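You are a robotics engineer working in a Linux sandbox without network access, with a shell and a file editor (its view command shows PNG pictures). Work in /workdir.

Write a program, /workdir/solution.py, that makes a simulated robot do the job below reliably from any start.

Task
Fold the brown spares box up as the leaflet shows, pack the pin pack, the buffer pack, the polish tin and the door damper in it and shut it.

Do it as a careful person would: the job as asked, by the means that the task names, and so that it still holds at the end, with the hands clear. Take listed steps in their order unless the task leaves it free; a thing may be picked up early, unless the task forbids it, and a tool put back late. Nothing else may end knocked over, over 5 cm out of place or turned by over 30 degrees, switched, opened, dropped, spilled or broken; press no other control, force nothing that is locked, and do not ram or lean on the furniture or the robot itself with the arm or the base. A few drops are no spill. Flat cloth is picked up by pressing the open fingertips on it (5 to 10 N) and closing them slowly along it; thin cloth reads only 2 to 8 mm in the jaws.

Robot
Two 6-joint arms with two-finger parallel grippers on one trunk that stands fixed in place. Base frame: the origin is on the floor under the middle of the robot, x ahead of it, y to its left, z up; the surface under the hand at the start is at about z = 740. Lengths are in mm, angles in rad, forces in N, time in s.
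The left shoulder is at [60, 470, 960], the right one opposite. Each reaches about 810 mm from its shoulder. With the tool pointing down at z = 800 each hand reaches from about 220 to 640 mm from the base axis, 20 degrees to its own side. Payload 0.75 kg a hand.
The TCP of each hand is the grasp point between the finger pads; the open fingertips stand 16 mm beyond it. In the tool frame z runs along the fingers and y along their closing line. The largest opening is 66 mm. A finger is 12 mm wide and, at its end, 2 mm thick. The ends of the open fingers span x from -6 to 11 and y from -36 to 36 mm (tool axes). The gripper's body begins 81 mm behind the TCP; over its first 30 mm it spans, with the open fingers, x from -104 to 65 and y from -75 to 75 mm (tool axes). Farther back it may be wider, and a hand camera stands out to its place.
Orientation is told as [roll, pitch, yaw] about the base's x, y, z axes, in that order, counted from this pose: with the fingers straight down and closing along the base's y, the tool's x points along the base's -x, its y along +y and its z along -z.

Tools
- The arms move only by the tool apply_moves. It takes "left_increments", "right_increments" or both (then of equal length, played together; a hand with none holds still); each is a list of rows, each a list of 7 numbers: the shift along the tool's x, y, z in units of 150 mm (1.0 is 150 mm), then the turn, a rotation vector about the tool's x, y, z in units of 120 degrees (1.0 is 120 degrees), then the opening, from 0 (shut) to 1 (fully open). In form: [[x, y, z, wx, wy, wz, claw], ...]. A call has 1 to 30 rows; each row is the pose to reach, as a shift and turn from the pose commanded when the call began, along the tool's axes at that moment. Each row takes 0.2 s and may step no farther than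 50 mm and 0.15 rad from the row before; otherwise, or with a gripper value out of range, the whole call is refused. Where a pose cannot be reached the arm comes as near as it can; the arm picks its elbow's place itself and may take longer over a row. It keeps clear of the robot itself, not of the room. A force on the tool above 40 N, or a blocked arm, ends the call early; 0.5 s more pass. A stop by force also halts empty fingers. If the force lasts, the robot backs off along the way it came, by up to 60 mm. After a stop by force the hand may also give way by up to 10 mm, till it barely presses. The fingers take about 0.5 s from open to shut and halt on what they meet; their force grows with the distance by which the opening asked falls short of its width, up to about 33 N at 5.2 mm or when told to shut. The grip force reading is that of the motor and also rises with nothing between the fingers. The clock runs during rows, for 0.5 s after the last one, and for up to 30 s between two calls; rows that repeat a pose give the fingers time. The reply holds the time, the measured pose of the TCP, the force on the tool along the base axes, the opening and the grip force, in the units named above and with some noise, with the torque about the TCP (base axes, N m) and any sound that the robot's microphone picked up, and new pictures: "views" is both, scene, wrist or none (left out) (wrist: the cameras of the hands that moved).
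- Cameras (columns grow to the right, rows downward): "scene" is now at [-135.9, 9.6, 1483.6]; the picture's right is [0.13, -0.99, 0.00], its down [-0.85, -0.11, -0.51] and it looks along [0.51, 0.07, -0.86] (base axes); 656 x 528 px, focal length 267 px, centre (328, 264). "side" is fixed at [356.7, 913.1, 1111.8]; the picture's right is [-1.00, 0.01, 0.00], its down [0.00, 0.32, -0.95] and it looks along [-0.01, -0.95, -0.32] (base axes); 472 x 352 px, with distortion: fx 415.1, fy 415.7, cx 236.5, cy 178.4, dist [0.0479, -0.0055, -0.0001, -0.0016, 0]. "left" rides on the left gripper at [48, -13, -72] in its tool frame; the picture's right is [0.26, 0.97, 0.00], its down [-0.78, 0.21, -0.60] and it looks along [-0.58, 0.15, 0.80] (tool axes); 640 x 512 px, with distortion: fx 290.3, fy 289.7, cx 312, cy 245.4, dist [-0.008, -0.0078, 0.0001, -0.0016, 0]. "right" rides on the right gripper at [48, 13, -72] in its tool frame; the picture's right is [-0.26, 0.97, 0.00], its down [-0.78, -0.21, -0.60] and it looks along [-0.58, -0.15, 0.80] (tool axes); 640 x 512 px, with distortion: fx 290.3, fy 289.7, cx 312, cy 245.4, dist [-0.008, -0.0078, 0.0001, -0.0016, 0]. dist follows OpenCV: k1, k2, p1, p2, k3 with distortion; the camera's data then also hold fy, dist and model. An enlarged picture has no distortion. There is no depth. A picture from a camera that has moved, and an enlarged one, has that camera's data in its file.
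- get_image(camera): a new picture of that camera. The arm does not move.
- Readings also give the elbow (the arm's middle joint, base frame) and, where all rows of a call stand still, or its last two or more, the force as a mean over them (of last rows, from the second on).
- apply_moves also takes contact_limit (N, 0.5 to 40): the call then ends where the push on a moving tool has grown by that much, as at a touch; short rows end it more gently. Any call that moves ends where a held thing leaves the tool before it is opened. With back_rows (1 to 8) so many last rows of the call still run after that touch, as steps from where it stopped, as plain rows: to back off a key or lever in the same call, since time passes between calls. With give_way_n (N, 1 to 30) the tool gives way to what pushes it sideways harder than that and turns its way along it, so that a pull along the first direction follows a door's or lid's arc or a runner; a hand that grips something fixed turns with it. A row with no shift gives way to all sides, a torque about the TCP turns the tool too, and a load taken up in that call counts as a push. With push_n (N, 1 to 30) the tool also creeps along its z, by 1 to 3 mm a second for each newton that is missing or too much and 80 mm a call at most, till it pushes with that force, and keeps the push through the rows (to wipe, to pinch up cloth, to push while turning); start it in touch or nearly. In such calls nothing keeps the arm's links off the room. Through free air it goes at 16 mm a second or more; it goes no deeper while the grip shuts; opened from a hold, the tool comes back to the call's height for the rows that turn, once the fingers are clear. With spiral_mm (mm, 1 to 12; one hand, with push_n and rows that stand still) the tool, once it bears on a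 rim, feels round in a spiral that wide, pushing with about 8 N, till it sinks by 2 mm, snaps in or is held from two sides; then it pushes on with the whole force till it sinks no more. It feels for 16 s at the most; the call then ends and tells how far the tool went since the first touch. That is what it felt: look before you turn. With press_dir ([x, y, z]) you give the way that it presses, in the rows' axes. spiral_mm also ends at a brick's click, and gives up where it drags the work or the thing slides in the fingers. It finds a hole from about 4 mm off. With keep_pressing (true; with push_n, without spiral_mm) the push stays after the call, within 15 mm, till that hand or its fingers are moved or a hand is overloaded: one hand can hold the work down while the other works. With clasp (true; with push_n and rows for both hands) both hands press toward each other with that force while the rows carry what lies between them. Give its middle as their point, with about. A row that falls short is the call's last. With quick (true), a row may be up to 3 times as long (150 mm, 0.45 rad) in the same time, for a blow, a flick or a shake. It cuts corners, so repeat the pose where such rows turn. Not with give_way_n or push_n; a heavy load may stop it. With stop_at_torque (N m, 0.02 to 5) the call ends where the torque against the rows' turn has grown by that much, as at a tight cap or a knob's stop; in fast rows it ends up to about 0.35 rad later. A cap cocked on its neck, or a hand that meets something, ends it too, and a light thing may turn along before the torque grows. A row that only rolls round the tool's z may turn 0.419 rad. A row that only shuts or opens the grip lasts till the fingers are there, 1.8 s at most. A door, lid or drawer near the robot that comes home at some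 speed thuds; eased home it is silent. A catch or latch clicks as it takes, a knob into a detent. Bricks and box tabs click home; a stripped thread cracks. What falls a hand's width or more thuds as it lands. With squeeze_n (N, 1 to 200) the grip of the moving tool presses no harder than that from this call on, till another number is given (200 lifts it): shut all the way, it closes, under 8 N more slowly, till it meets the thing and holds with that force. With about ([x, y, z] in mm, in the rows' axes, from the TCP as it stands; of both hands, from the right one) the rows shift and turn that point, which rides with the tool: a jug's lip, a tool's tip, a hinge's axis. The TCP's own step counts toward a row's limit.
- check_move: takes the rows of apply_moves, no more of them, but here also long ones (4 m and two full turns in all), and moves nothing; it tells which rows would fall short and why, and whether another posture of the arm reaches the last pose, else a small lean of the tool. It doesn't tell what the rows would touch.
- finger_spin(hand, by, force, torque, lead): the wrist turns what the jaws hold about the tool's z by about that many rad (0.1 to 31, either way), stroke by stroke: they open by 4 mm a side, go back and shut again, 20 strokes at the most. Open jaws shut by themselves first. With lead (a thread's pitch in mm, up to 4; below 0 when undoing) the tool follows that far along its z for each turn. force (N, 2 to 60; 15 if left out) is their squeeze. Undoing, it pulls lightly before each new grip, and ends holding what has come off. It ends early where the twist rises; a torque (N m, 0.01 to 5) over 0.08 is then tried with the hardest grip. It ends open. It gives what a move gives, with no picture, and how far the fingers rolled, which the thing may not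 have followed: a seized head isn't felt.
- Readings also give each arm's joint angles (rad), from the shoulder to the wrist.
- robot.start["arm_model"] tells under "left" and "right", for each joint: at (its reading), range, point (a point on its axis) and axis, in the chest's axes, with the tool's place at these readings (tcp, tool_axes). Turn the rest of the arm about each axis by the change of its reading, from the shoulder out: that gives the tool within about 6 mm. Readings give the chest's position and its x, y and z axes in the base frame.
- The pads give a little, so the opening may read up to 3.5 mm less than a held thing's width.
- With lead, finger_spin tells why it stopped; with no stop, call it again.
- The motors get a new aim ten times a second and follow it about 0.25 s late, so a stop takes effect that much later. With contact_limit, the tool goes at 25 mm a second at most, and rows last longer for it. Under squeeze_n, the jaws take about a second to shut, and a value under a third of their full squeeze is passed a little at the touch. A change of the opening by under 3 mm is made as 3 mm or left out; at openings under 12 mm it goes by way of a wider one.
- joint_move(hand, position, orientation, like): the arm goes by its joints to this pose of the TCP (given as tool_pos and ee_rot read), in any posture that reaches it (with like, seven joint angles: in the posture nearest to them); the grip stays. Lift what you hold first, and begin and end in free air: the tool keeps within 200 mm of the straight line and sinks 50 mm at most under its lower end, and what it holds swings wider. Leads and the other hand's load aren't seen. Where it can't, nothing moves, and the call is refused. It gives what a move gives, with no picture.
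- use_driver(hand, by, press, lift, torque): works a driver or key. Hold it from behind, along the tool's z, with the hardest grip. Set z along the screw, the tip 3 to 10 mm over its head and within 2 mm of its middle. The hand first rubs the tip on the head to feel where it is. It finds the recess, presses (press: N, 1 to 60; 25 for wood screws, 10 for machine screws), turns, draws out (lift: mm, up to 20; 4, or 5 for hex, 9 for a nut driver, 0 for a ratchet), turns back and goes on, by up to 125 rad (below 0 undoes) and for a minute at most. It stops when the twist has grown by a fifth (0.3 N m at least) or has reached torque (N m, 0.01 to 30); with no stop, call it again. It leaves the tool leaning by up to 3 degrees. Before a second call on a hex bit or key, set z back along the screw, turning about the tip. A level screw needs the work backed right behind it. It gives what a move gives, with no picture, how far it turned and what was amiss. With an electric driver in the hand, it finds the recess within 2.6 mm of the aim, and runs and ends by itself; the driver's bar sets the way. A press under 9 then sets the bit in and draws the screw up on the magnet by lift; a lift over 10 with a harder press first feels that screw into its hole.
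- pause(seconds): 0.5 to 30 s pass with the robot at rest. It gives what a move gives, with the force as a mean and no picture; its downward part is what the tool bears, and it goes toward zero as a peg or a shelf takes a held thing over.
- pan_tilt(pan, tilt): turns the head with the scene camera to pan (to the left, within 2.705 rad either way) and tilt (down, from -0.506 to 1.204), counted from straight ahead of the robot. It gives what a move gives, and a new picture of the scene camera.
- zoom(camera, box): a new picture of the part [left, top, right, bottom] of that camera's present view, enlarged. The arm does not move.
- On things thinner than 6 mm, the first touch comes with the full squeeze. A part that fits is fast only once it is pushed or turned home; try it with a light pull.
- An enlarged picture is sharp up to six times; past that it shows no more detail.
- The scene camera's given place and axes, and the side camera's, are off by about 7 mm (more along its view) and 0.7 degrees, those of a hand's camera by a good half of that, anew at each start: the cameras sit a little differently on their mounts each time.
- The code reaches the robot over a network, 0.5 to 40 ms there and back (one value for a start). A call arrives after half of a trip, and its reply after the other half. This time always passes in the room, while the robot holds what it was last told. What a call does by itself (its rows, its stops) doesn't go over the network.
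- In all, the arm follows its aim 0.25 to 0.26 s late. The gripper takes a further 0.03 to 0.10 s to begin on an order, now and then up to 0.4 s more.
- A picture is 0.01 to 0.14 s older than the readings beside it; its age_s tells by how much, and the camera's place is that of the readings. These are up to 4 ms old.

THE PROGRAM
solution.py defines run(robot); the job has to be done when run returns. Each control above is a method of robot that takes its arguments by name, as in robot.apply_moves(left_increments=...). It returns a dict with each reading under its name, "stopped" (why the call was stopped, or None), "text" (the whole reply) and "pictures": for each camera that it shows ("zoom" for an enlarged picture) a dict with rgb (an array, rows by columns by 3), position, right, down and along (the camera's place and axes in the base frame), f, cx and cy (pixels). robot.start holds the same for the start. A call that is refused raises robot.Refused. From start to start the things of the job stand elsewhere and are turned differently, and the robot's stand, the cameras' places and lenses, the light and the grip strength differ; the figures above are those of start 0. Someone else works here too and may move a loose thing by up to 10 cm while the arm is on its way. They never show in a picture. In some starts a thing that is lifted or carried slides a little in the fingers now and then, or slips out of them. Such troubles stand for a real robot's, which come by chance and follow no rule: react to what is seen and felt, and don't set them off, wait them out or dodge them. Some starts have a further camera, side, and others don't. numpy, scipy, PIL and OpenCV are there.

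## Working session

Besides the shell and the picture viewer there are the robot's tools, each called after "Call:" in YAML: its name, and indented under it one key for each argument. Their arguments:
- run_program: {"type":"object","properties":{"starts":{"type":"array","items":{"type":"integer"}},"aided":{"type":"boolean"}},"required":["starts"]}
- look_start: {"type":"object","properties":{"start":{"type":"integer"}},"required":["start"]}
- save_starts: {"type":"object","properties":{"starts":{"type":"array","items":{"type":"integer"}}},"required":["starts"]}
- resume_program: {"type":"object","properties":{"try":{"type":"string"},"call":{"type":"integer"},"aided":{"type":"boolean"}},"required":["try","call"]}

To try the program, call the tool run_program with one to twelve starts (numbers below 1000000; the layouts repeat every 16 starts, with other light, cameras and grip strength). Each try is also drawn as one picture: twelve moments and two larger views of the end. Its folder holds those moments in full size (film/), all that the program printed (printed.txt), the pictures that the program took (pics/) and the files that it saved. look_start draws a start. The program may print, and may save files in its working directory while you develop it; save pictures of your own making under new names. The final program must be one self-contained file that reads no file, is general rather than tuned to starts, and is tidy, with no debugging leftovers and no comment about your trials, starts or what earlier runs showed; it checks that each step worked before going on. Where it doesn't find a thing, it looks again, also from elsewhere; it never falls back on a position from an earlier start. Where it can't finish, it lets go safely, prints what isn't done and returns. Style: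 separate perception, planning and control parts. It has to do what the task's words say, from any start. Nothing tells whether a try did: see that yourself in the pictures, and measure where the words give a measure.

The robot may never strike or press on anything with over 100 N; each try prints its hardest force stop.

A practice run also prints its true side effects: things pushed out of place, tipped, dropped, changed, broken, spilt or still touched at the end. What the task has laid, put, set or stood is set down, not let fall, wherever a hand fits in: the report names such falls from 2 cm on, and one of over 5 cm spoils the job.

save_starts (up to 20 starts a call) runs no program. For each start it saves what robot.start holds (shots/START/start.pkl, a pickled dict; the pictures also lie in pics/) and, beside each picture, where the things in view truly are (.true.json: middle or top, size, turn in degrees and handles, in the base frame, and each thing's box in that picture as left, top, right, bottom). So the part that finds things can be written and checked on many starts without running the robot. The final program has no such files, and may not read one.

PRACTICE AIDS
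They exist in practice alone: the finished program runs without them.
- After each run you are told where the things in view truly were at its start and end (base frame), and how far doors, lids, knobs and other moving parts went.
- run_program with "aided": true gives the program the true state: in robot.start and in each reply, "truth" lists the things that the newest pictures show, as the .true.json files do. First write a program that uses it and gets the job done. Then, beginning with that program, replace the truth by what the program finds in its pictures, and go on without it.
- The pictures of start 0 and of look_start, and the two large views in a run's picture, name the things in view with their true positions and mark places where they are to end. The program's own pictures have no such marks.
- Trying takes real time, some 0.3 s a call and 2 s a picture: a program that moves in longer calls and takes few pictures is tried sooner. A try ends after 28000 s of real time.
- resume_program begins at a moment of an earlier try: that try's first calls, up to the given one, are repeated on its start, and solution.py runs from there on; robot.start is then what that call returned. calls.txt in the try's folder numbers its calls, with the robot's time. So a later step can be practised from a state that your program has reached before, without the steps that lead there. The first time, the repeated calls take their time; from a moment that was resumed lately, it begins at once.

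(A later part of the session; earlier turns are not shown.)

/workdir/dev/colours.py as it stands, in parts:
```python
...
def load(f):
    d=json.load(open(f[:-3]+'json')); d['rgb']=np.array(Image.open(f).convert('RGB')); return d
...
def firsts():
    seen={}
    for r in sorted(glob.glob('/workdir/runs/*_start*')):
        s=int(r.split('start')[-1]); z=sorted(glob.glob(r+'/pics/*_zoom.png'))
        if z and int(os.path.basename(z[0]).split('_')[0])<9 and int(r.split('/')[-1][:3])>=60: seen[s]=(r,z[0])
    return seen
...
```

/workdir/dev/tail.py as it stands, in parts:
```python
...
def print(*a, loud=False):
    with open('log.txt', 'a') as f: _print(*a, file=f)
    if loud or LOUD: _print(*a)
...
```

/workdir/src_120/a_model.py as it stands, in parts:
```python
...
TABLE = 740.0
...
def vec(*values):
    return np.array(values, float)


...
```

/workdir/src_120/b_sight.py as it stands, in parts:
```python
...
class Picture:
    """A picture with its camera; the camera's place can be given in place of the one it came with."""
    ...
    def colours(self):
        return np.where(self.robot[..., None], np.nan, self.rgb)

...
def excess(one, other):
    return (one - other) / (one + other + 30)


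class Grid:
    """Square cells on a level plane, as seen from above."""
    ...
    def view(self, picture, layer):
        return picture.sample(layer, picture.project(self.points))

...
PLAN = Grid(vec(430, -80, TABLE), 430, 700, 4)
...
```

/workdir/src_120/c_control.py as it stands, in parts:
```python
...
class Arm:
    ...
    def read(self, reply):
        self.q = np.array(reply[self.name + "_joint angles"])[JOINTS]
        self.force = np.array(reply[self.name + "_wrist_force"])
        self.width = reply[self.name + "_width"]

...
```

```bash
cd /workdir && cat > dev/tint.py <<'E'
exec(open('/workdir/dev/colours.py').read().split("if __name__")[0])
MID=(PLAN.x>200)&(PLAN.x<620)&(abs(PLAN.y+40)<480)
def table_tint(pictures):
    rgb = np.vstack([PLAN.view(p, p.rgb)[MID] for p in pictures])
    rgb = rgb[rgb[:, 1] > 0.45 * np.nanpercentile(rgb[:, 1], 90)]
    brown = excess(rgb[:, 0], rgb[:, 2])
    grey = rgb[brown < np.percentile(brown, 15) + 0.1]
    return np.median(grey / grey.mean(1, keepdims=True), 0), len(grey)/len(rgb)
np.set_printoptions(precision=3,suppress=True,linewidth=200)
for s,(r,z) in sorted(firsts().items()):
    if s<240 and s not in (215,202,214): continue
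    sc=sorted(glob.glob(r+'/pics/*_scene.png'))[1]; out=[s]
    out+= ['sc',table_tint([Picture(load(sc))])[0],'z',table_tint([Picture(load(z))])[0]]
    for h in ('left','right'):
        fs=sorted(glob.glob(r+f'/pics/*_{h}.png'))[1:7]
        if len(fs)>3:
            t,sh=table_tint([Picture(load(f)) for f in fs]); out+=[h[0],t,'%.2f'%sh]
    print(*out)
E
python3 dev/tint.py
```

```text
202 sc [0.958 1.008 1.034] z [0.957 1.008 1.035] l [0.916 1.009 1.076] 0.46 r [0.865 1.02  1.115] 0.49
214 sc [1.051 1.02  0.93 ] z [1.051 1.02  0.93 ] l [1.152 0.994 0.854] 0.48 r [1.027 1.027 0.946] 0.42
215 sc [0.942 1.015 1.043] z [0.942 1.015 1.043] l [0.957 1.007 1.036] 0.50 r [1.001 1.006 0.994] 0.61
240 sc [1.003 1.009 0.989] z [1.002 1.009 0.989] l [1.041 1.007 0.952] 0.48 r [1.019 1.008 0.974] 0.45
241 sc [1.032 1.017 0.951] z [1.032 1.017 0.951] l [1.05  1.011 0.939] 0.56 r [1.048 1.02  0.932] 0.46
242 sc [1.028 0.999 0.974] z [1.028 0.999 0.974] l [0.948 1.012 1.04 ] 0.48 r [0.995 1.003 1.002] 0.59
243 sc [1.031 1.008 0.962] z [1.03  1.008 0.962] l [1.021 1.004 0.976] 0.42 r [1.037 1.006 0.958] 0.40
244 sc [0.997 0.998 1.005] z [0.997 0.998 1.005] l [1.004 0.999 0.997] 0.43 r [0.993 1.001 1.005] 0.48
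245 sc [1.024 1.005 0.971] z [1.024 1.005 0.972] l [1.029 1.011 0.961] 0.39 r [1.035 1.007 0.958] 0.42
246 sc [1.014 1.006 0.98 ] z [1.014 1.005 0.981] l [0.941 1.012 1.048] 0.46 r [0.996 1.011 0.994] 0.40
247 sc [0.993 0.994 1.012] z [0.993 0.994 1.013] l [1.008 0.994 0.998] 0.49 r [0.959 1.008 1.033] 0.60
248 sc [0.997 1.018 0.986] z [0.996 1.018 0.986] l [0.994 1.022 0.987] 0.41 r [1.028 1.016 0.956] 0.37
249 sc [1.096 0.999 0.906] z [1.095 0.998 0.907] l [0.983 1.018 0.999] 0.42 r [0.992 1.018 0.99 ] 0.53
250 sc [1.006 1.013 0.981] z [1.005 1.013 0.982] l [0.949 1.01  1.041] 0.45 r [0.989 1.018 0.993] 0.48
251 sc [1.033 1.007 0.96 ] z [1.033 1.007 0.96 ] l [0.978 1.008 1.014] 0.47 r [1.004 1.    0.996] 0.50
252 sc [0.987 0.991 1.022] z [0.987 0.991 1.022] l [1.004 0.988 1.008] 0.41 r [0.994 1.    1.006] 0.56
253 sc [1.012 1.004 0.984] z [1.011 1.004 0.985] l [1.    1.011 0.989] 0.45 r [1.039 1.001 0.96 ] 0.38
254 sc [0.971 1.011 1.018] z [0.971 1.011 1.019] l [0.955 1.019 1.026] 0.55 r [0.97  1.003 1.027] 0.67
255 sc [0.999 1.001 1.   ] z [0.999 1.001 1.   ] l [0.986 1.004 1.011] 0.44 r [1.025 0.992 0.983] 0.42
256 sc [0.997 1.012 0.992] z [0.996 1.012 0.992] l [1.083 0.99  0.927] 0.49 r [1.012 1.007 0.982] 0.47
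257 sc [0.879 1.02  1.1  ] z [0.879 1.02  1.101]
258 sc [1.012 1.003 0.985] z [1.012 1.003 0.985] l [0.984 1.012 1.004] 0.45 r [1.024 1.002 0.973] 0.59
259 sc [0.981 1.018 1.001] z [0.98  1.018 1.002] l [1.034 1.011 0.956] 0.42 r [1.022 1.016 0.962] 0.39
260 sc [1.009 1.006 0.984] z [1.009 1.006 0.985] l [0.823 1.033 1.144] 0.43 r [1.031 1.002 0.967] 0.47
261 sc [1.06  1.016 0.923] z [1.06  1.016 0.924] l [1.053 1.014 0.934] 0.37 r [1.053 1.022 0.924] 0.44
262 sc [1.06  1.007 0.933] z [1.06  1.006 0.934] l [1.069 1.008 0.924] 0.47 r [1.063 1.008 0.929] 0.40
263 sc [0.977 1.001 1.022] z [0.977 1.001 1.022] l [1.019 1.    0.981] 0.47 r [0.981 0.998 1.02 ] 0.60
```

```bash
cd /workdir && cat > dev/tint2.py <<'E'
exec(open('/workdir/dev/tint.py').read().split("for s,(r,z)")[0])
for r in ('runs/121_start260','runs/121_start262','runs/111_start249'):
    print(r)
    fs=[f for f in sorted(glob.glob(r+'/pics/*_zoom.png')) if json.load(open(f[:-3]+'json'))['f']<520]
    for f in fs[::max(1,len(fs)//5)]: print('  ',f[-12:],*table_tint([Picture(load(f))]))
    for h in ('left','right'):
        fs=sorted(glob.glob(r+f'/pics/*_{h}.png'))[1:]
        for f in fs[::max(1,len(fs)//6)]: print('  ',f[-13:],*table_tint([Picture(load(f))]))
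E
python3 dev/tint2.py; grep -n "Picture(\|from_hand\|view_from" src/*.py dev/tail.py | cut -c1-170
```

```text
runs/121_start260
   005_zoom.png [1.009 1.006 0.985] 0.6283337734354371
   118_zoom.png [1.01  1.006 0.984] 0.6347480569382586
   248_zoom.png [1.011 1.006 0.983] 0.6588900671615412
   428_zoom.png [1.01  1.006 0.983] 0.7212231741453897
   492_zoom.png [1.011 1.006 0.983] 0.719770995652361
   694_zoom.png [1.01  1.006 0.984] 0.7772189984955943
   /011_left.png [0.822 1.033 1.145] 0.40362671384343213
   /019_left.png [0.826 1.033 1.141] 0.317394416607015
   /026_left.png [0.822 1.033 1.144] 0.5977053493130664
   /034_left.png [0.824 1.034 1.142] 0.5254347021827599
   /082_left.png [0.823 1.034 1.143] 0.7397933254277486
   /477_left.png [0.824 1.034 1.142] 0.8013708618929561
   /520_left.png [0.823 1.034 1.143] 1.0
   043_right.png [1.03  1.003 0.967] 0.3601802309208674
   046_right.png [1.03  1.003 0.968] 0.3563713006059542
   050_right.png [1.031 1.003 0.967] 0.5459459459459459
   053_right.png [1.03  1.003 0.967] 0.36634293902244863
   057_right.png [1.03  1.003 0.967] 0.5758608321377331
   061_right.png [1.031 1.002 0.967] 0.500257128164105
   065_right.png [1.034 1.003 0.963] 0.5103476821192053
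   070_right.png [1.031 1.002 0.967] 0.5066559391456993
runs/121_start262
   005_zoom.png [1.06  1.006 0.934] 0.640578729164904
   128_zoom.png [1.06  1.006 0.933] 0.6402080602190553
   243_zoom.png [1.06  1.006 0.934] 0.6474220699572812
   414_zoom.png [1.061 1.006 0.933] 0.7019165247018739
   522_zoom.png [1.061 1.006 0.933] 0.735355249204666
   728_zoom.png [1.061 1.006 0.933] 0.7849243676115418
   /011_left.png [1.068 1.008 0.924] 0.4000691562932227
   /023_left.png [1.071 1.008 0.921] 0.6058682465792072
   /033_left.png [1.064 1.008 0.928] 0.7005721551176096
   /097_left.png [1.066 1.008 0.927] 0.403258483876414
   /112_left.png [1.071 1.008 0.921] 0.6128985083357706
   /526_left.png [1.067 1.007 0.926] 1.0
   043_right.png [1.067 1.008 0.925] 0.19059797832176348
   046_right.png [1.066 1.009 0.926] 0.30348921734916406
   050_right.png [1.063 1.009 0.929] 0.40213782492509514
   053_right.png [1.103 1.009 0.887] 0.22614934892373106
   057_right.png [1.063 1.008 0.93 ] 0.38404704463208683
   061_right.png [1.061 1.008 0.931] 0.6282080659945004
   065_right.png [1.059 1.008 0.933] 0.5299837925445705
   068_right.png [1.06  1.008 0.932] 0.5628411158277744
runs/111_start249
   005_zoom.png [1.095 0.998 0.907] 0.6534066864155734
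   177_zoom.png [1.094 0.998 0.908] 0.6235069885641678
   337_zoom.png [1.094 0.998 0.908] 0.641940810364537
   460_zoom.png [1.095 0.998 0.907] 0.6657592513823904
   610_zoom.png [1.095 0.998 0.907] 0.6996241077839254
   705_zoom.png [1.095 0.998 0.906] 0.7335501309232199
   /011_left.png [1.191 1.043 0.765] 1.0
   /019_left.png [0.984 1.018 0.999] 0.3142316125174407
   /026_left.png [0.982 1.018 1.   ] 0.7857900318133616
   /033_left.png [0.983 1.018 0.998] 0.6685252835993079
   /080_left.png [0.983 1.018 0.999] 0.6744677520350657
   /132_left.png [0.984 1.018 0.999] 0.8166894664842681
   /614_left.png [0.984 1.018 0.998] 0.953414505029116
   /668_left.png [0.981 1.018 1.001] 0.9443478260869566
   043_right.png [0.997 1.018 0.985] 0.20954625810253388
   046_right.png [0.99  1.017 0.994] 0.37524400045929496
   050_right.png [0.989 1.017 0.993] 0.5814044213263979
   053_right.png [0.999 1.019 0.983] 0.4185072752015074
   057_right.png [0.991 1.018 0.991] 0.5561642319610447
   061_right.png [0.995 1.018 0.988] 0.7469794274518341
   065_right.png [0.993 1.017 0.99 ] 0.5471227246036406
   068_right.png [0.992 1.017 0.991] 0.6721102704322421
src/b_sight.py:381:        self.overview = Picture(self.hands.take(self.robot.pan_tilt(pan=pan, tilt=tilt))["pictures"]["scene"])
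src/b_sight.py:396:        return Picture(self.hands.take(reply)["pictures"]["zoom"], self.place)
src/b_sight.py:405:    def from_hand(self, arm):
src/b_sight.py:406:        picture = Picture(self.hands.take(self.robot.get_image(camera=arm.name))["pictures"][arm.name])
src/e_job.py:99:    def view_from(self, arm, p, R, w=OPEN):
src/e_job.py:102:        return self.sight.from_hand(arm)
src/e_job.py:141:                views.append((arm, arm.q, Picture(reply["pictures"][arm.name])))
src/e_job.py:161:                seen = find_things(self.view_from(arm, p, R), self.room, least_white=1.2) | seen
src/e_job.py:264:        picture = self.view_from(arm, arm.within_reach(thing.p + Z * 80, take), take, opening)
src/e_job.py:336:                        *(self.view_from(arm, p, R) for p, R in closer_views(arm, self.room, spot))]
src/e_job.py:384:        if angle > 60 and shows_card(self.sight.from_hand(arm), cut.line(0.75 * length)):
```

View /workdir/runs/121_start261/film.png

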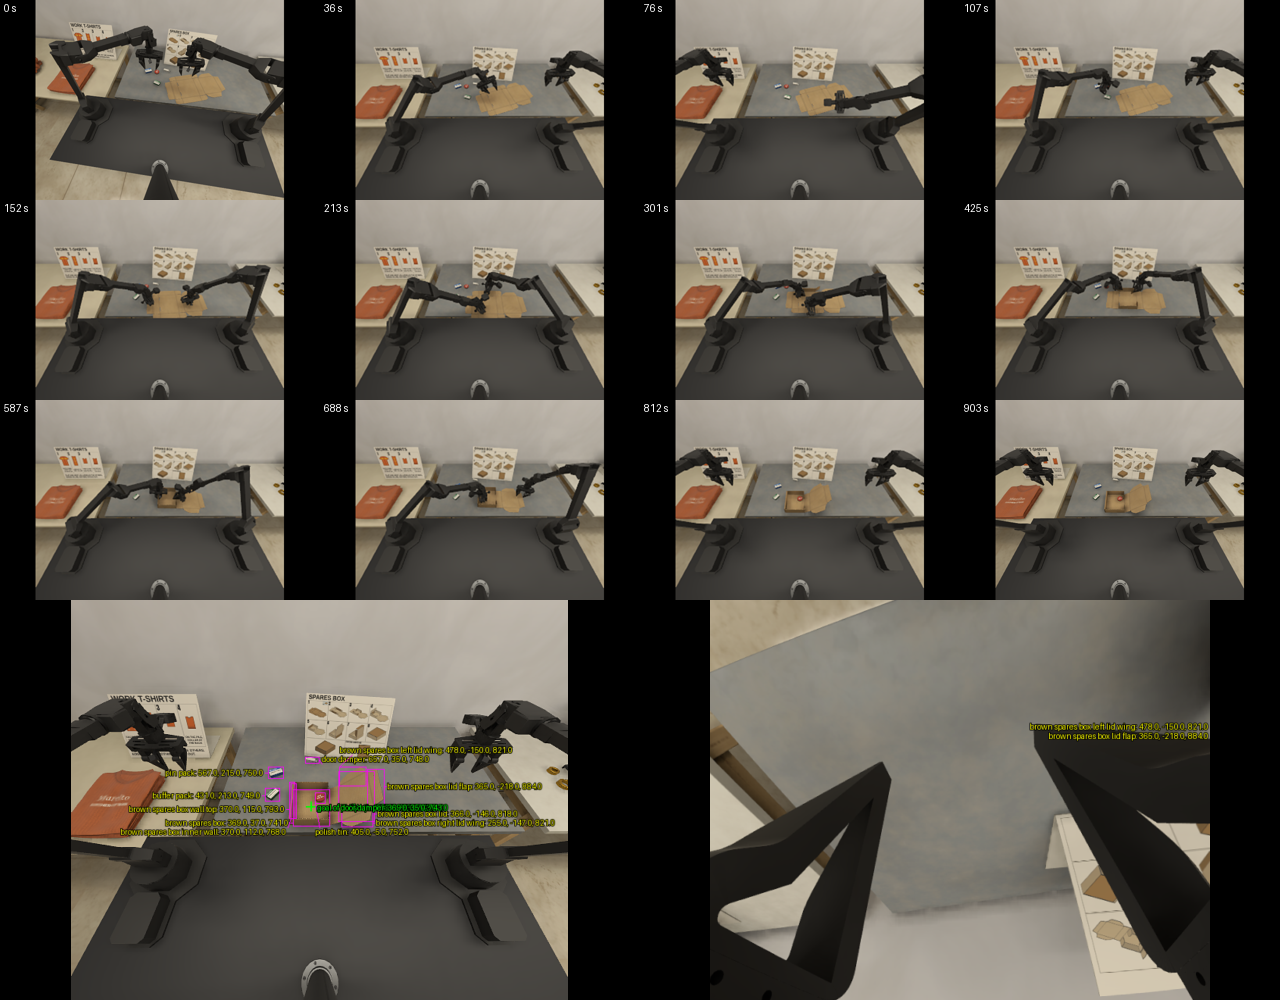

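```bash
cd /workdir && cat > dev/sheet.py <<'E'
import sys,glob,json,os,cv2,numpy as np
# sheet.py RUN OUT x y [half]: crops about a table point from all table zooms
r,out,x,y=sys.argv[1:5]; h=float(sys.argv[5]) if len(sys.argv)>5 else 110
exec(open('/workdir/dev/colours.py').read().split("if __name__")[0])
tiles=[]
for f in sorted(glob.glob(r+'/pics/*_zoom.png')):
    P=Picture(load(f)); g=Grid(vec(float(x),float(y),TABLE),h,h,h/70); v=g.view(P,P.rgb)
    if np.isfinite(v).mean()>0.9 and P.f[0]<520:
        t=np.ascontiguousarray(np.uint8(np.nan_to_num(v))[::-1,::-1,::-1]); cv2.putText(t,os.path.basename(f)[:3],(2,12),0,0.45,(0,255,255),1); tiles.append(t)
n=8; tiles+= [np.zeros_like(tiles[0])]*(-len(tiles)%n)
cv2.imwrite(out,np.vstack([np.hstack(tiles[i:i+n]) for i in range(0,len(tiles),n)]))
E
python3 dev/sheet.py runs/121_start261 /tmp/s261.png 600 50; tail -75 runs/121_start261/calls.txt | awk '{printf "%s@%s:%s ", $1,$2,substr($4,1,5)}'; echo; ls runs/121_start261/pics | grep png | tail -22 | tr '\n' ' '
```

```text
425@744.3:apply 426@744.3:zoom 427@744.6:zoom 428@745.3:zoom 429@745.6:zoom 430@750.5:apply 431@751.6:apply 432@751.6:get_i 433@753.0:apply 434@753.8:apply 435@755.1:apply 436@755.8:apply 437@756.7:apply 438@757.5:apply 439@758.5:apply 440@759.8:apply 441@760.8:pause 442@764.6:apply 443@766.1:apply 444@766.8:apply 445@767.5:apply 446@768.3:apply 447@769.1:apply 448@770.4:apply 449@772.8:apply 450@774.5:apply 451@775.4:apply 452@778.8:apply 453@778.8:zoom 454@779.0:zoom 455@779.4:zoom 456@789.8:apply 457@789.8:zoom 458@790.0:zoom 459@790.4:zoom 460@801.0:apply 461@801.0:zoom 462@801.2:zoom 463@801.6:zoom 464@811.9:apply 465@811.9:zoom 466@812.2:zoom 467@812.6:zoom 468@824.0:apply 469@824.0:zoom 470@824.2:zoom 471@824.6:zoom 472@835.6:apply 473@835.6:zoom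 474@835.8:zoom 475@836.2:zoom 476@846.2:apply 477@846.3:zoom 478@846.5:zoom 479@846.8:zoom 480@856.5:apply 481@856.5:zoom 482@856.7:zoom 483@857.0:zoom 484@867.1:apply 485@867.1:zoom 486@867.4:zoom 487@867.8:zoom 488@879.0:apply 489@879.1:zoom 490@879.3:zoom 491@879.7:zoom 492@890.8:apply 493@890.8:zoom 494@891.0:zoom 495@891.4:zoom 496@901.3:apply 497@901.3:zoom 498@901.5:zoom 499@902.8:apply 
521_zoom.png 522_zoom.png 524_zoom.png 525_zoom.png 526_zoom.png 528_zoom.png 529_zoom.png 530_zoom.png 533_zoom.png 534_zoom.png 535_zoom.png 537_zoom.png 538_zoom.png 539_zoom.png 541_zoom.png 542_zoom.png 543_zoom.png 545_zoom.png 546_zoom.png 547_zoom.png 549_zoom.png 550_zoom.png 
```

View /tmp/s261.png

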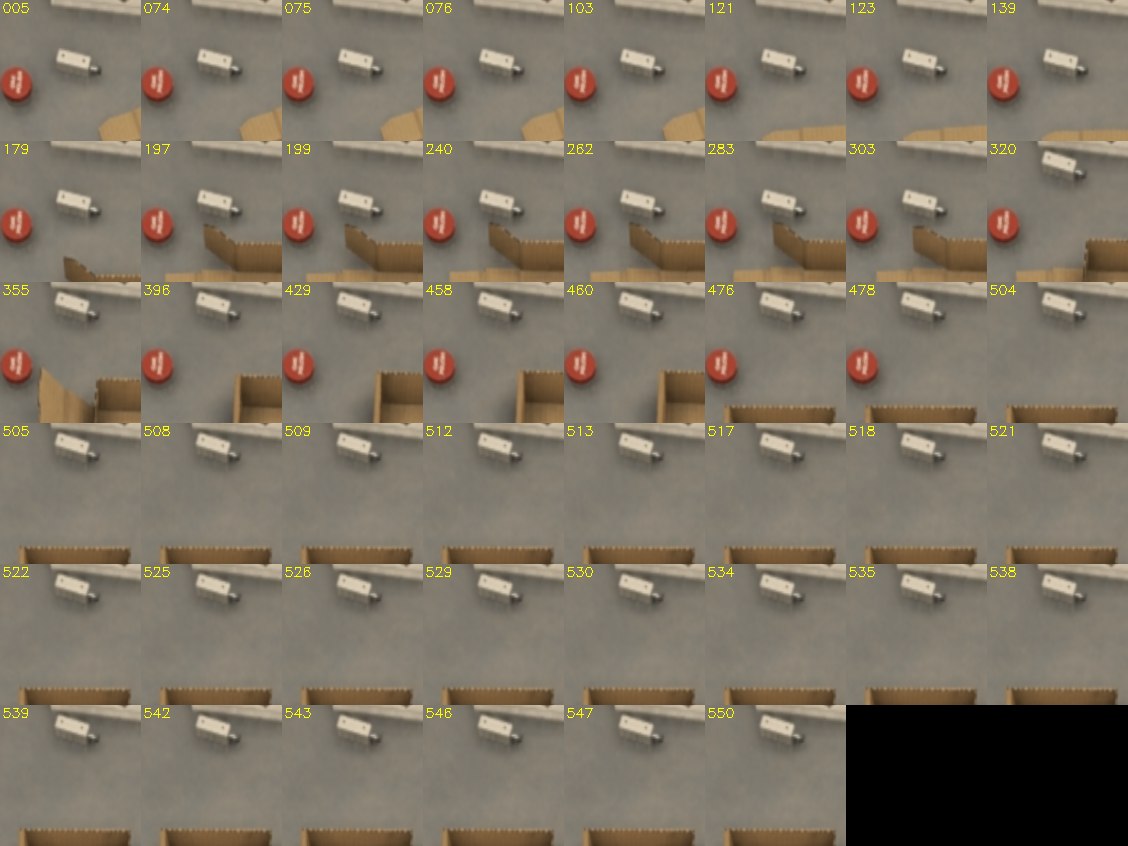

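```bash
cd /workdir && sed -n 1,118p src/e_job.py
```

```text
# ---------------------------------------------------------------- the job

FULL_GRIP, LIGHT_GRIP = 200, 10
# The outer finger's way while it drags a panel up by its edge: d and z in panel lengths, and the share of its push.
LIFT = ((1, 0, 1), (0.95, 0.25, 0.9), (0.83, 0.5, 0.8), (0.62, 0.68, 0.6), (0.35, 0.8, 0.45))
# The inner finger's way while it sets the front wall upright, bends its top over and rolls the inner wall in:
# d, z, the lean, the opening and the push.
UPRIGHT = ((36, 80, 23, 50, (-3, 2)), (2, 94, 23, 60, (-4, 0)))
BEND = ((-16, 95, 23, 60, (-5, -2)), (-30, 87, 26, 58, (-4, -3)))
ROLL = ((-41, 73, 33, 54, (-2, -3)), (-45, 61, 22, 54, (-1, -6)), (-45, 50, 14, 52, (0, -8)),
        (-41, 38, 9, 48, (2, -8)), (-35, 27, 5, 42, (4, -6)), (-28, 17, 2, 36, (4, -4)), (-24, 6, 0, 32, (4, 0)))
# The outer finger's way while it keeps a wall upright that was partly rolled before.
REROLL = ((4, 40, 25, 44, (-2, -2)), (3, 34, 10, 40, (-1, -3)), (3, 26, 0, 39, (0, -3)), (3, 18, 0, 36, (0, -3)),
          (3, 12, 0, 30, (0, -3)), (3, 8, 0, 22, (0, -3)))
# The squeeze, the outward pull and the lift with which the inner wall is pinched, as far as need be.
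PINCH = ((15, 0, 0), (22, 0, 2), (FULL_GRIP, 0, 3), (FULL_GRIP, 8, 3), (FULL_GRIP, 14, 4))
# The lid's angle, and v and z of the finger that keeps the flap in, while the flap passes the front wall.
TUCK = ((66, -63, 86), (70, -63, 77), (74, -63, 69), (78, -65, 62), (81, -69, 60))
LID_HINGES = {"back wall": 92, "lid": 100}, {"flap": 100}


class Job:
    """The steps of the job, and what is known of the table."""

    def __init__(self, robot):
        self.robot = robot
        self.hands = Hands(robot)
        self.left, self.right = self.hands.both
        self.sight = Sight(self.hands)
        self.box = self.room = None
        self.things, self.fallen = {}, set()

    def steps(self):
        return [("find the blank and the things", self.survey),
                ("fold the sides up", self.fold_sides),
                ("fold the ears in", self.fold_ears),
                ("roll the front wall in", self.fold_front),
                ("fold the back wall up", self.fold_back),
                ("pack the things", self.pack),
                ("fold the flap and the wings in", self.fold_lid),
                ("shut the lid", self.shut)]

    def persist(self, done, action, *changed, tries=3):
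        """Repeats an action until a new look shows that it has worked."""
        reason = "it did not work"
        for _ in range(tries):
            if done():
                return
            try:
                action()
            except Trouble as trouble:
                reason = str(trouble)
            self.look(*changed)
        if not done():
            raise Trouble(reason)

    def angle(self, name):
        return self.box.angles[name]

    # Moving about

    def travel(self, aims):
        floor = headroom(self.box) if self.box else lambda p: 0
        self.hands.move({arm: arm.route(*aim[:3], floor) for arm, aim in aims.items()}, step=45, swing=0.14)

    def withdraw(self):
        """Takes both hands out of the camera's way; one after the other, if they hinder each other."""
        hands = self.hands
        for arms in (hands.both, [self.right], [self.left], hands.both, [self.left], [self.right], hands.both):
            try:
                self.park(arms)
            except Trouble:
                continue
            if len(arms) == 2:
                return hands.resync()
        raise Trouble("the hands cannot be taken clear")

    def park(self, arms):
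        hands = self.hands
        hands.relax(*arms)
        holding = {arm: [Aim(w=min(OPEN, arm.width + 14))] for arm in arms if arm.claw < arm.width - 1.5}
        if holding:
            hands.move(holding, rest=2)
        if len(arms) == 1:
            hands.move({arm: [Aim(arm.aim.p + vec(0, 15 * arm.side, 15))] for arm in arms})
        hands.rise(*arms)
        self.travel({arm: Aim(vec(330, 470 * arm.side, TABLE + 260), DOWN) for arm in arms})

    def look(self, *changed):
        """Withdraws the hands and finds the box again; what lies in it has moved along."""
        self.withdraw()
        before, box = self.box, self.sight.follow(self.box, *changed)
        self.things |= {name: thing._replace(p=box.at(*before.local(thing.p)), yaw=thing.yaw + box.yaw - before.yaw)
                        for name, thing in self.things.items() if within_walls(before, thing.p)}
        self.box = box

    def view_from(self, arm, p, R, w=OPEN):
        self.travel({arm: Aim(p, R, w)})
        self.hands.move({arm: [Aim()]}, rest=1)
        return self.sight.from_hand(arm)

    def press(self, arm, point, R, force):
        """Holds the card down with the shut fingertips."""
        self.travel({arm: Aim(point + Z * 70, R, 0)})
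        self.sight.confirm(self.box)
        self.hands.move({arm: [Aim(point + Z * 12)]})
        self.touch_down({arm: point}, force)

    def touch_down(self, points, force):
        self.hands.settle(*points, within=2)
        self.hands.move({arm: [Aim(p), Aim(F=-4 * Z)] for arm, p in points.items()}, step=4, rest=2)
        for arm in points:
            self.hands.bear(arm, force)

    # Looking round
```

```bash
cd /workdir && sed -n 172,378p src/e_job.py
```

```text
    def others(self, name):
        return [thing for other, thing in self.things.items() if other != name]

    def obstacles(self, name):
        """The shapes of the other things and of the walls."""
        walls = ("near side", "far side", "front wall", "inner wall") if self.box.locked else ()
        return [other.footprint() for other in self.others(name)] + [self.box.corners(wall) for wall in walls]

    def hemmed_in(self, name):
        thing = self.things[name]
        turns = range(0, 180, 15) if thing.round else [thing.yaw]
        return min(crowding(thing._replace(yaw=yaw), self.obstacles(name)) for yaw in turns) > 12

    def packed(self, name):
        return self.box.locked and name not in self.fallen and lies_inside(self.box, self.things[name])

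    def loose(self):
        """The things that are not in the box."""
        return {name: thing for name, thing in self.things.items() if not within_walls(self.box, thing.p)}

    # Moving the box and the things

    def bring(self, station):
        """Clears the way and brings the box to where the hands can do a step."""
        for _ in range(9):
            goal = station_goal(self.box, self.room, STATIONS[station])
            needed = needed_area(self.box, goal or self.box)
            if self.loose():
                self.find()
            in_the_way = [name for name, thing in self.loose().items()
                          if (needed & PLAN.cover([thing.footprint()])).any()]
            if not goal and not in_the_way:
                return self.box
            with suppress(Trouble):
                if in_the_way:
                    self.set_aside(min(in_the_way, key=self.hemmed_in), needed)
                elif self.box.locked:
                    self.tow(goal)
                else:
                    self.drag(goal)
            self.look()
        raise Trouble("the box could not be brought within reach")

    def drag(self, goal):
        """Slides the blank under the fingertips of both hands."""
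        box, force = self.box, 9
        stage, spots = plan_drag(self.hands.both, self.room, box, goal)
        starts = {arm: box.at(*spot, CARD / 2) for arm, (spot, _) in spots.items()}
        self.travel({arm: Aim(starts[arm] + Z * 70, R, 0) for arm, (_, R) in spots.items()})
        self.sight.confirm(box)
        self.hands.move({arm: [Aim(p + Z * 12)] for arm, p in starts.items()})
        self.touch_down(starts, force)
        count = int(max(norm(stage.at(*spot) - box.at(*spot)) for spot, _ in spots.values()) / 8) + 2
        paths = {}
        for arm, (spot, _) in spots.items():
            way = [between(box, stage, share).at(*spot) - box.at(*spot) for share in np.linspace(0, 1, count)]
            paths[arm] = [Aim(arm.aim.p + shift, F=force * (0.55 * unit(step + 1e-6 * X) - Z))
                          for shift, step in zip(way, np.gradient(way, axis=0))]
        self.hands.move(paths, step=10, rest=2)

    def tow(self, goal):
        """Slides the box by its front wall."""
        hands, arm, box = self.hands, self.left, self.box

        def axes(end, tilt):
            return frame(-Z - end.U * tan(tilt), -end.V)

        tilt = max(least_tilt(arm, [end.at(0, -78.2, z) for z in (32, 90)], lambda tilt: axes(end, tilt))
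                   for end in (box, goal))
        self.travel({arm: Aim(box.at(0, -78.2, 90), axes(box, tilt), 30)})
        self.sight.confirm(box)
        hands.settle(arm, within=2)
        hands.move({arm: [Aim(box.at(0, -78.2, 34))]})
        hands.settle(arm, within=2)
        if not 4 < hands.grip(arm, FULL_GRIP) < 14:
            raise Trouble("the fingers missed the front wall")
        hands.move({arm: [Aim(goal.at(0, -78.2, 34), axes(goal, tilt))]}, step=14)
        hands.move({arm: [Aim(w=44)]}, rest=2)

    def set_aside(self, name, needed):
        thing, others = self.things[name], self.others(name)
        for arm in self.hands.both:
            plan = plan_carry(arm, self.room, thing, self.obstacles(name),
                              list(places_aside(arm, self.room, thing, others, needed)), 60)
            if plan:
                return self.carry(arm, name, *plan)
        raise Trouble(f"the {name} is out of reach")

    def carry(self, arm, name, take, lay, place):
        """Takes a thing that lies flat and sets it down at a place."""
        hands, thing, others = self.hands, self.things[name], self.others(name)
        opening = min(OPEN, thing.kind.width + 24)
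        picture = self.view_from(arm, arm.within_reach(thing.p + Z * 80, take), take, opening)
        seen = (find_again(picture, self.room, thing, others)
                or find_again(self.sight.zoom([thing.p]), self.room, thing, others))
        if not seen:
            self.withdraw()
            self.find([name])
            if norm(self.things[name].p - thing.p) < 10:
                self.recover(name, thing.p)
            raise Trouble(f"the {name} has moved")
        take = turn(Z, seen.yaw - thing.yaw) @ take
        depth = Z * (GRIP_HEIGHT + max(0, abs(take[2, 1]) * opening / 2 - 4))
        try:
            self.take_hold(arm, name, seen.p + depth + Z * CARD * within_walls(self.box, seen.p), take)
            self.convey(arm, thing.kind, place.p + depth, lay, depth[2])
        except Trouble:
            self.fallen.add(name)
            self.recover(name, arm.pose()[0])
            raise
        hands.move({arm: [Aim(w=min(OPEN, arm.width + 10))]}, rest=3)
        self.things[name] = place
        self.fallen.discard(name)
        hands.rise(arm, height=TABLE + 85)

    def take_hold(self, arm, name, point, R):
        hands = self.hands
        hands.move({arm: [Aim(point + Z * 25, R)]})
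        self.arrive(arm)
        hands.move({arm: [Aim(point)]}, step=10)
        self.arrive(arm)
        if abs(hands.grip(arm, LIGHT_GRIP) - KINDS[name].width) > 9:
            raise Trouble(f"the fingers missed the {name}")

    def arrive(self, arm):
        if arm.pose()[0][2] > arm.aim.p[2] + 8:
            raise Trouble("something is in the way of the fingers")
        self.hands.settle(arm, within=1.5)

    def convey(self, arm, kind, goal, R, depth):
        """Carries what reaches so deep below the fingertips and rests it at the goal, or else wherever it is."""
        hands = self.hands
        try:
            hands.move({arm: carry_way(arm, self.box, kind, goal, R, depth)}, step=40, swing=0.14)
            hands.move({arm: [Aim(goal + Z * 8)]}, step=12)
            hands.settle(arm, within=1.5)
            hands.move({arm: [Aim(goal - Z * 1.5)]}, step=4, rest=1)
        except Trouble as trouble:
            if not isinstance(trouble, Slip):
                hands.move({arm: [Aim(vec(*arm.aim.p[:2], TABLE + depth))]}, step=8, contact_limit=12)
            raise

    def recover(self, name, near):
        """Finds a thing that has fallen near a point, and nudges it until it lies flat with room for the fingers."""
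        for _ in range(6):
            self.look()
            self.find()
            tumbled = self.inspect(name, near)
            self.things[name] = tumbled.seen_from_above()
            if tumbled.flat and not self.hemmed_in(name):
                return
            near = tumbled.p
            with suppress(Trouble):
                near = self.nudge(name, tumbled)
        raise Trouble(f"the {name} cannot be laid flat")

    def inspect(self, name, near):
        """How a thing lies, from the head and from several sides."""
        sight, kind, others = self.sight, KINDS[name], self.others(name)
        for reach in (80, 80, 400):
            guess, score = best_match(sight.table(), self.room, kind, near, (reach, reach), others)
            spot = vec(*(guess.p if score > 0.45 else near)[:2], TABLE + 25)
            arm = self.left if spot[1] > -60 else self.right
            pictures = [sight.zoom([spot - 70, spot + 70]),
                        *(self.view_from(arm, p, R) for p, R in closer_views(arm, self.room, spot))]
            self.withdraw()
            tumbled = (fit_flat(pictures, self.room, kind, spot, others)
                       or fit_tumbled(pictures, self.room, self.box, kind, spot, others))
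            if tumbled:
                return tumbled
        raise Trouble(f"the {name} is not to be seen")

    def nudge(self, name, tumbled):
        """Moves a thing along with a fingertip, so that it lies down if it stands or leans; tells where to."""
        hands, arm = self.hands, self.left if tumbled.p[1] > -60 else self.right
        start, end, force = plan_nudge(self.room, self.box, tumbled, self.obstacles(name))
        ahead, way = level(start - arm.shoulder), level(end - start)
        R = stance(arm, [start, end, start + Z * 70], ahead, 0, way * np.copysign(1, way @ cross(Z, ahead)))
        self.travel({arm: Aim(vec(*start[:2], TABLE + 115), R, 0)})
        hands.move({arm: [Aim(start + Z * 2 * force)]})
        self.arrive(arm)
        if force:
            self.touch_down({arm: start}, force)
        hands.move({arm: [Aim(vec(*end[:2], arm.aim.p[2]), F=force * (way / 2 - Z))]}, step=5, rest=1)
        return end

    # Folding

    def lean_on(self, holder, push):
        """The holding hand's push, with a level part that takes up that of the other hand."""
        return [Aim(F=Z * holder.aim.F[2] + push)]

    def catch_edge(self, arm, holder, cut, length, lean, push):
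        """Sets the outer finger on the table and presses it against a panel's edge; tells where it finds them."""
        hands = self.hands
        hands.settle(arm)
        hands.move({arm: [cut.aim(length + 5, -1.5, lean), Aim(F=-3 * Z)]}, step=4, rest=2)
        hands.bear(arm, 5, tries=2)
        z = cut.outer_finger(arm)[1]
        hands.move({arm: [cut.aim(length, z, lean, push=(0, -5)), cut.aim(length, z, lean, push=(-push, -4))],
                    holder: self.lean_on(holder, cut.n * push * 0.6)}, step=3, rest=2)
        return vec(cut.outer_finger(arm)[0] - length, z)

    def ease_off(self, arm, holder):
        self.hands.move({arm: [Aim(F=ZERO)], holder: self.lean_on(holder, ZERO)})
        arm.rebase()
```

```bash
cd /workdir && sed -n 1,275p src/d_plan.py
```

```text
# ---------------------------------------------------------------- planning

# How far above a thing's underside the fingertips take it.
GRIP_HEIGHT = 7.5
# The robot's own plate, and the outermost points of a hand in its axes, counted from the fingertips.
PLATE_EDGE, PLATE_TOP = 178, 845
HAND = np.array([(x, y * s, z - back) for s in (1, -1) for back in (0, 45) for x, y, z in
                 ((-106, 30, -112), (63, 25, -97), (25, 75, -97), (-25, 75, -97))], float)

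# Where the base is to lie for a step: its y, its best, least and greatest x, how far the table must reach in
# towards the robot from its middle, and how far out a hand needs room beside which v.
Station = namedtuple("Station", "y best least most support room v")
STATIONS = {"far side": Station(-65, 350, 320, 378, 58, 187, 0),
            "near side": Station(-65, 402, 393, 470, 162, 0, 0),
            "near ears": Station(-65, 398, 385, 470, 58, 0, 0),
            "far ears": Station(-65, 388, 330, 412, 58, 190, 0),
            "walls": Station(-65, 390, 330, 425, 58, 0, 0),
            "left packs": Station(40, 365, 335, 385, 58, 0, 0),
            "right packs": Station(-65, 390, 335, 430, 58, 0, 0),
            "flap": Station(125, 385, 368, 400, 58, 0, 0),
            "far wing": Station(125, 385, 335, 400, 58, 174, 225),
            "near wing": Station(125, 385, 368, 460, 150, 0, 0),
            "lid": Station(45, 385, 340, 400, 58, 0, 0)}


def workable(arm, room, p, R, reach=REACH):
    """Whether the arm reaches a pose, with its hand clear of the robot's plate and of what stands on the table."""
    hull = p + HAND @ R.T
    if not arm.reaches(p, R, reach) or np.any((hull[:, 0] < PLATE_EDGE) & (hull[:, 2] < PLATE_TOP)):
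        return False
    if room and room.to_standing[PLAN.index(hull - np.outer(hull[:, 2] - TABLE, X / 4))].min() < 6:
        return False
    q = arm.posture(p, R)
    return bool(np.all((q > arm.chain.limits[0] + 0.15) & (q < arm.chain.limits[1] - 0.06)))


def least_tilt(arm, points, axes, least=0):
    """The least tilt at which the tool, turned as axes(tilt) tells, reaches all the points."""
    for tilt in range(least, 50):
        if all(arm.reaches(p, axes(tilt)) for p in points):
            return tilt
    raise Trouble(f"the {arm.name} hand does not reach the card")


def stance(arm, points, toward, least, across=None):
    """Axes for pressing on the points with fingers that point down and, as far as need be, in a direction."""
    outward = max((p - arm.shoulder for p in points), key=norm)
    for share, tilt in product((0, 0.2, 0.4, 0.7, 1), range(least, 46)):
        heading = level(toward * (1 - share) + level(outward) * share)
        R = frame(heading * tan(tilt) - Z, cross(Z, heading) if across is None else across)
        if all(arm.reaches(p, R) for p in points):
            return R
    raise Trouble(f"the {arm.name} hand does not reach the card")


def headroom(box):
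    """For each place of the fingertips, the height at which the hand clears the box."""
    points = box.edges()[0]

    def floor(p):
        apart = np.linalg.norm(points[:, :2] - p[:2], axis=1)
        return np.max(points[:, 2] + np.interp(apart, (55, 130, 180), (22, -60, -300)))

    return floor


def viewpoints(arm, target):
    """Poses from which a hand's camera sees the target at many turns and tilts of the wrist."""
    ahead = level(target - arm.shoulder)
    sight, camera = unit(vec(-0.5, 0.15 * arm.side, 0.85)), vec(48, -13 * arm.side, -72) - TIP
    for roll, tilt, lean, distance in ((-130, 35, 0, 240), (-90, 10, -15, 240), (-60, 30, 25, 300),
                                       (-20, -10, -20, 230), (20, -10, 20, 330), (60, 30, -25, 300),
                                       (90, 10, 15, 240), (130, 35, 0, 240)):
        R = turn(cross(ahead, Z), tilt) @ turn(ahead, lean) @ turn(Z, roll) @ frame(-Z, cross(Z, ahead))
        p = np.clip(target - R @ (sight * distance + camera), (270, -900, TABLE + 110), (430, 900, 1200))
        inward = level(vec(330, 235 * arm.side, 0) - p)
        for shift in range(0, 400, 10):
            if workable(arm, None, p + inward * shift, R, 575):
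                yield p + inward * shift, R
                break


def lookouts(arm, room):
    """Poses from which a hand's camera searches its half of the table."""
    for y, roll in product((330, 130), (60, 150, -120)):
        p, R = vec(345, y * arm.side, TABLE + 200), turn(Z, roll * -arm.side) @ DOWN
        if workable(arm, room, p, R):
            yield p, R


def station_goal(box, room, station):
    """Where to bring the box for a step, or None if it lies well."""
    model = box.placed(0, station.y, 180)
    points = [*model.edges()[0][::3], *(model.at(-station.room, station.v + v) for v in range(-100, 101, 20))]
    most = min(station.most, *(room.depth(y) - x - 6 for x, y, _ in points))
    least = min(most - 6, max(station.least, room.edge + station.support))
    if least - 4 < box.p[0] < most + 4 and abs(box.p[1] - station.y) < 16 and abs(wrap(box.yaw - 180)) < 3.5:
        return None
    return box.placed(min(max(station.best, least + 4), most - 3), station.y, 180)


def between(box, goal, share):
    return box.placed(*(box.p + (goal.p - box.p) * share)[:2], box.yaw + wrap(goal.yaw - box.yaw) * share)


def footprint(*boxes):
    return PLAN.cover([box.corners(name) for box in boxes for name in PANELS])


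def needed_area(box, goal):
    """The cells that the box sweeps on its way to the goal, and those that the fingers need round it there."""
    swept = footprint(*[between(box, goal, share) for share in np.linspace(0, 1, 12)])
    return (PLAN.distance(swept & ~footprint(box)) < 12) | (PLAN.distance(footprint(goal)) < 28)


def drag_spots(arm, room, box, goal):
    """Where this hand can press on the flat parts of the blank to drag it, the best first."""
    front = (-155, -110, -30) if box.angles["front wall"] < 10 else (-10,)
    spots = product(front if arm.side > 0 else (175, 250, 107), (0, -65, 65))
    for v, u in sorted(spots, key=lambda spot: abs(spot[1])):
        points = [end.at(u, v, CARD / 2) for end in (box, goal)]
        farthest = max(points, key=lambda p: norm(p - arm.shoulder))
        for toward in (level(farthest - arm.shoulder), -Y * arm.side):
            try:
                R = stance(arm, [*points, *(p + 60 * Z for p in points)], toward, 5)
            except Trouble:
                continue
            if all(p[0] > room.edge + 12 and workable(arm, room, p, R) and arm.posture(p, R)[4] > 0.25 for p in points):
                yield (u, v), R


def plan_drag(arms, room, box, goal):
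    """As much of the way as can be done in one go, with each hand's spot and axes."""
    most = min(1, 25 / max(abs(wrap(goal.yaw - box.yaw)), 1))
    for needed, share in product((2, 1), (most, most / 2, most / 4)):
        stage = between(box, goal, share)
        spots = {arm: spot for arm in arms if (spot := next(drag_spots(arm, room, box, stage), None))}
        if len(spots) >= needed:
            return stage, spots
    raise Trouble("the blank is out of reach")


def gap(one, other):
    """The distance between two convex shapes on the table, below 0 where they overlap."""
    directions = np.array([polar(1, angle) for angle in range(0, 360, 5)]).T
    return np.max((one[:, :2] @ directions).min(0) - (other[:, :2] @ directions).max(0))


def tool_for(thing, pitch, roll=0):
    """Axes for holding a thing across its width."""
    return turn(Z, thing.yaw) @ turn(Y, pitch) @ turn(X, roll) @ DOWN


def grip_point(thing):
    return thing.p + Z * GRIP_HEIGHT


def askew(thing, other):
    return 0 if thing.round else abs(wrap(2 * (other.yaw - thing.yaw))) / 2


def crowding(thing, obstacles):
    """By how much these shapes are in the way of the open fingers that take a thing across its width."""
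    fingers = thing._replace(kind=thing.kind._replace(length=0)).shape(22, thing.kind.width + 46)
    return sum(max(0, 4 - gap(fingers, shape)) for shape in obstacles)


def grasps(arm, room, thing, obstacles):
    """The ways to take a thing, the best first: its heading in the hand, the pitch and the roll."""
    def cost(option):
        held, pitch, roll = option
        awkward = abs(wrap(held.yaw - np.degrees(np.arctan2(*(thing.p - arm.shoulder)[1::-1]))))
        return abs(pitch) + 2.5 * abs(roll) + 2 * askew(thing, held) + 3 * crowding(held, obstacles) + awkward / 60

    turned = [held for by in range(0, 360, 15) if askew(thing, held := thing._replace(yaw=thing.yaw + by)) < 31]
    for held, pitch, roll in sorted(product(turned, range(-36, 37, 6), [0] if thing.round else range(-30, 31, 6)),
                                    key=cost):
        if workable(arm, room, grip_point(thing), tool_for(held, pitch, roll), 592):
            yield held, pitch, roll


def plan_carry(arm, room, thing, obstacles, places, steepest):
    """The tool's axes for taking a thing and for setting it at one of the places, and that place; or None."""
    for held, pitch, roll in grasps(arm, room, thing, obstacles):
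        if max(abs(pitch), 2 * abs(roll), 2 * askew(thing, held)) > steepest + 1:
            continue
        take = tool_for(held, pitch, roll)
        for place in places:
            turns = [place._replace(yaw=place.yaw + by) for by in (0, 180)]
            for laid in sorted(turns, key=lambda option: abs(wrap(option.yaw - held.yaw))):
                if all(workable(arm, room, grip_point(laid) + Z * up, tool_for(laid, pitch), 592) for up in (0, 75)):
                    return take, tool_for(laid, pitch), laid
    return None


def places_aside(arm, room, thing, others, needed):
    """Free places on the table, away from the work, where this hand easily takes the thing again."""
    apart = np.hypot(PLAN.x - arm.shoulder[0], PLAN.y - arm.shoulder[1])
    crowd = np.minimum(PLAN.distance(PLAN.cover([other.footprint() for other in others])), 70)
    clear = PLAN.distance(needed) > max(45, thing.kind.span / 2 + 15)
    good = (clear & (room.to_rim > 45) & (room.to_standing > 90) & (crowd > 48)
            & (PLAN.x > 295) & (apart < 560) & ((PLAN.y > 215) if arm.side > 0 else (PLAN.y < -500)))
    cost = np.linalg.norm(PLAN.points - thing.p, axis=2) - 6 * crowd
    for p in PLAN.points[good][np.argsort(cost[good])][:200:40]:
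        yield Thing(thing.kind, p, np.degrees(np.arctan2(*(p - arm.shoulder)[1::-1])))


def carry_way(arm, box, kind, goal, R, depth):
    """Aims that take what reaches so deep below the fingertips to above the goal, no higher than need be."""
    over_box, low = headroom(box), 34 + depth

    def floor(p):
        return max(over_box(p) - GRIP_HEIGHT + depth, TABLE + low)

    def raised(p):
        return vec(*p[:2], floor(p))

    lifted = copy(arm)
    lifted.aim = arm.aim._replace(p=arm.within_reach(raised(arm.aim.p), arm.aim.R))
    lift = [Aim(p) for p in np.linspace(arm.aim.p, lifted.aim.p, 4)[1:]]
    u, v, _ = box.local(goal)
    if not (within_walls(box, goal) and box.local(arm.aim.p)[1] < -110):
        return lift + lifted.route(raised(goal), R, floor=floor)
    # Straight over the front wall and down behind it, so that it passes over nothing that is packed.
    behind = min(v, kind.length / 2 - 60)
    return [*lift, *lifted.route(raised(box.at(u, -135)), R, floor=floor), Aim(raised(box.at(u, behind))),
            Aim(box.at(u, min(v, behind + 15), low)), Aim(box.at(u, v, low))]


def closer_views(arm, room, near):
    """Poses from which a hand's camera sees what lies near a point from several sides."""
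    for shift in (-70, 0, 70):
        point = near + Z * 100 + cross(Z, level(near - arm.shoulder)) * shift
        R = stance(arm, [point], level(near - arm.shoulder), 0)
        if workable(arm, room, point, R, 592):
            yield point, R


def plan_nudge(room, box, tumbled, obstacles):
    """A fingertip's way to free room and its push: from behind a thing that leans, else on its top."""
    kind, p, R = tumbled
    to_card = PLAN.distance(PLAN.cover([box.corners(name) for name in PANELS if name != "base"]))
    free = np.minimum.reduce([room.to_rim, to_card, PLAN.distance(PLAN.cover(obstacles))]).clip(0, 40)
    leans = 0.3 < abs(R[2, 2]) < 0.88

    def behind(way):
        return p - way * (np.max((p - tumbled.body()) @ way) + 7)

    def merit(way):
        ahead = np.mean([free[PLAN.index(p + way * d)] for d in (15, 30, 45, 60)])
        if leans:
            return ahead + 4 * min(10, *to_card[PLAN.index(np.linspace(behind(way), p + way * 25, 9))])
        return ahead + 12 * abs(way @ R[:, 2])

    way = max((turn(Z, angle) @ X for angle in range(0, 360, 15)), key=merit)
    if leans:
        return behind(way), p + way * 25, 0
    height = np.min(vec(kind.length, kind.width, kind.height) / 2 / np.maximum(np.abs(R[2]), 0.01))
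    top = p + Z * height + way * max(0, 9 - to_card[PLAN.index(p)])
    return top, top + way * 40, 7


def within_walls(box, p):
    u, v, _ = box.local(p)
    return box.locked and abs(u) < 96 and abs(v) < 78


def lies_inside(box, thing):
    """Whether a thing lies in the box, clear of where the wings and the flap come down."""
    u, v, _ = np.array([box.local(p) for p in thing.shape(thing.kind.length, thing.kind.width)]).T
    return np.abs(u).max() < 84 and v.min() > -67 and v.max() < 78
```

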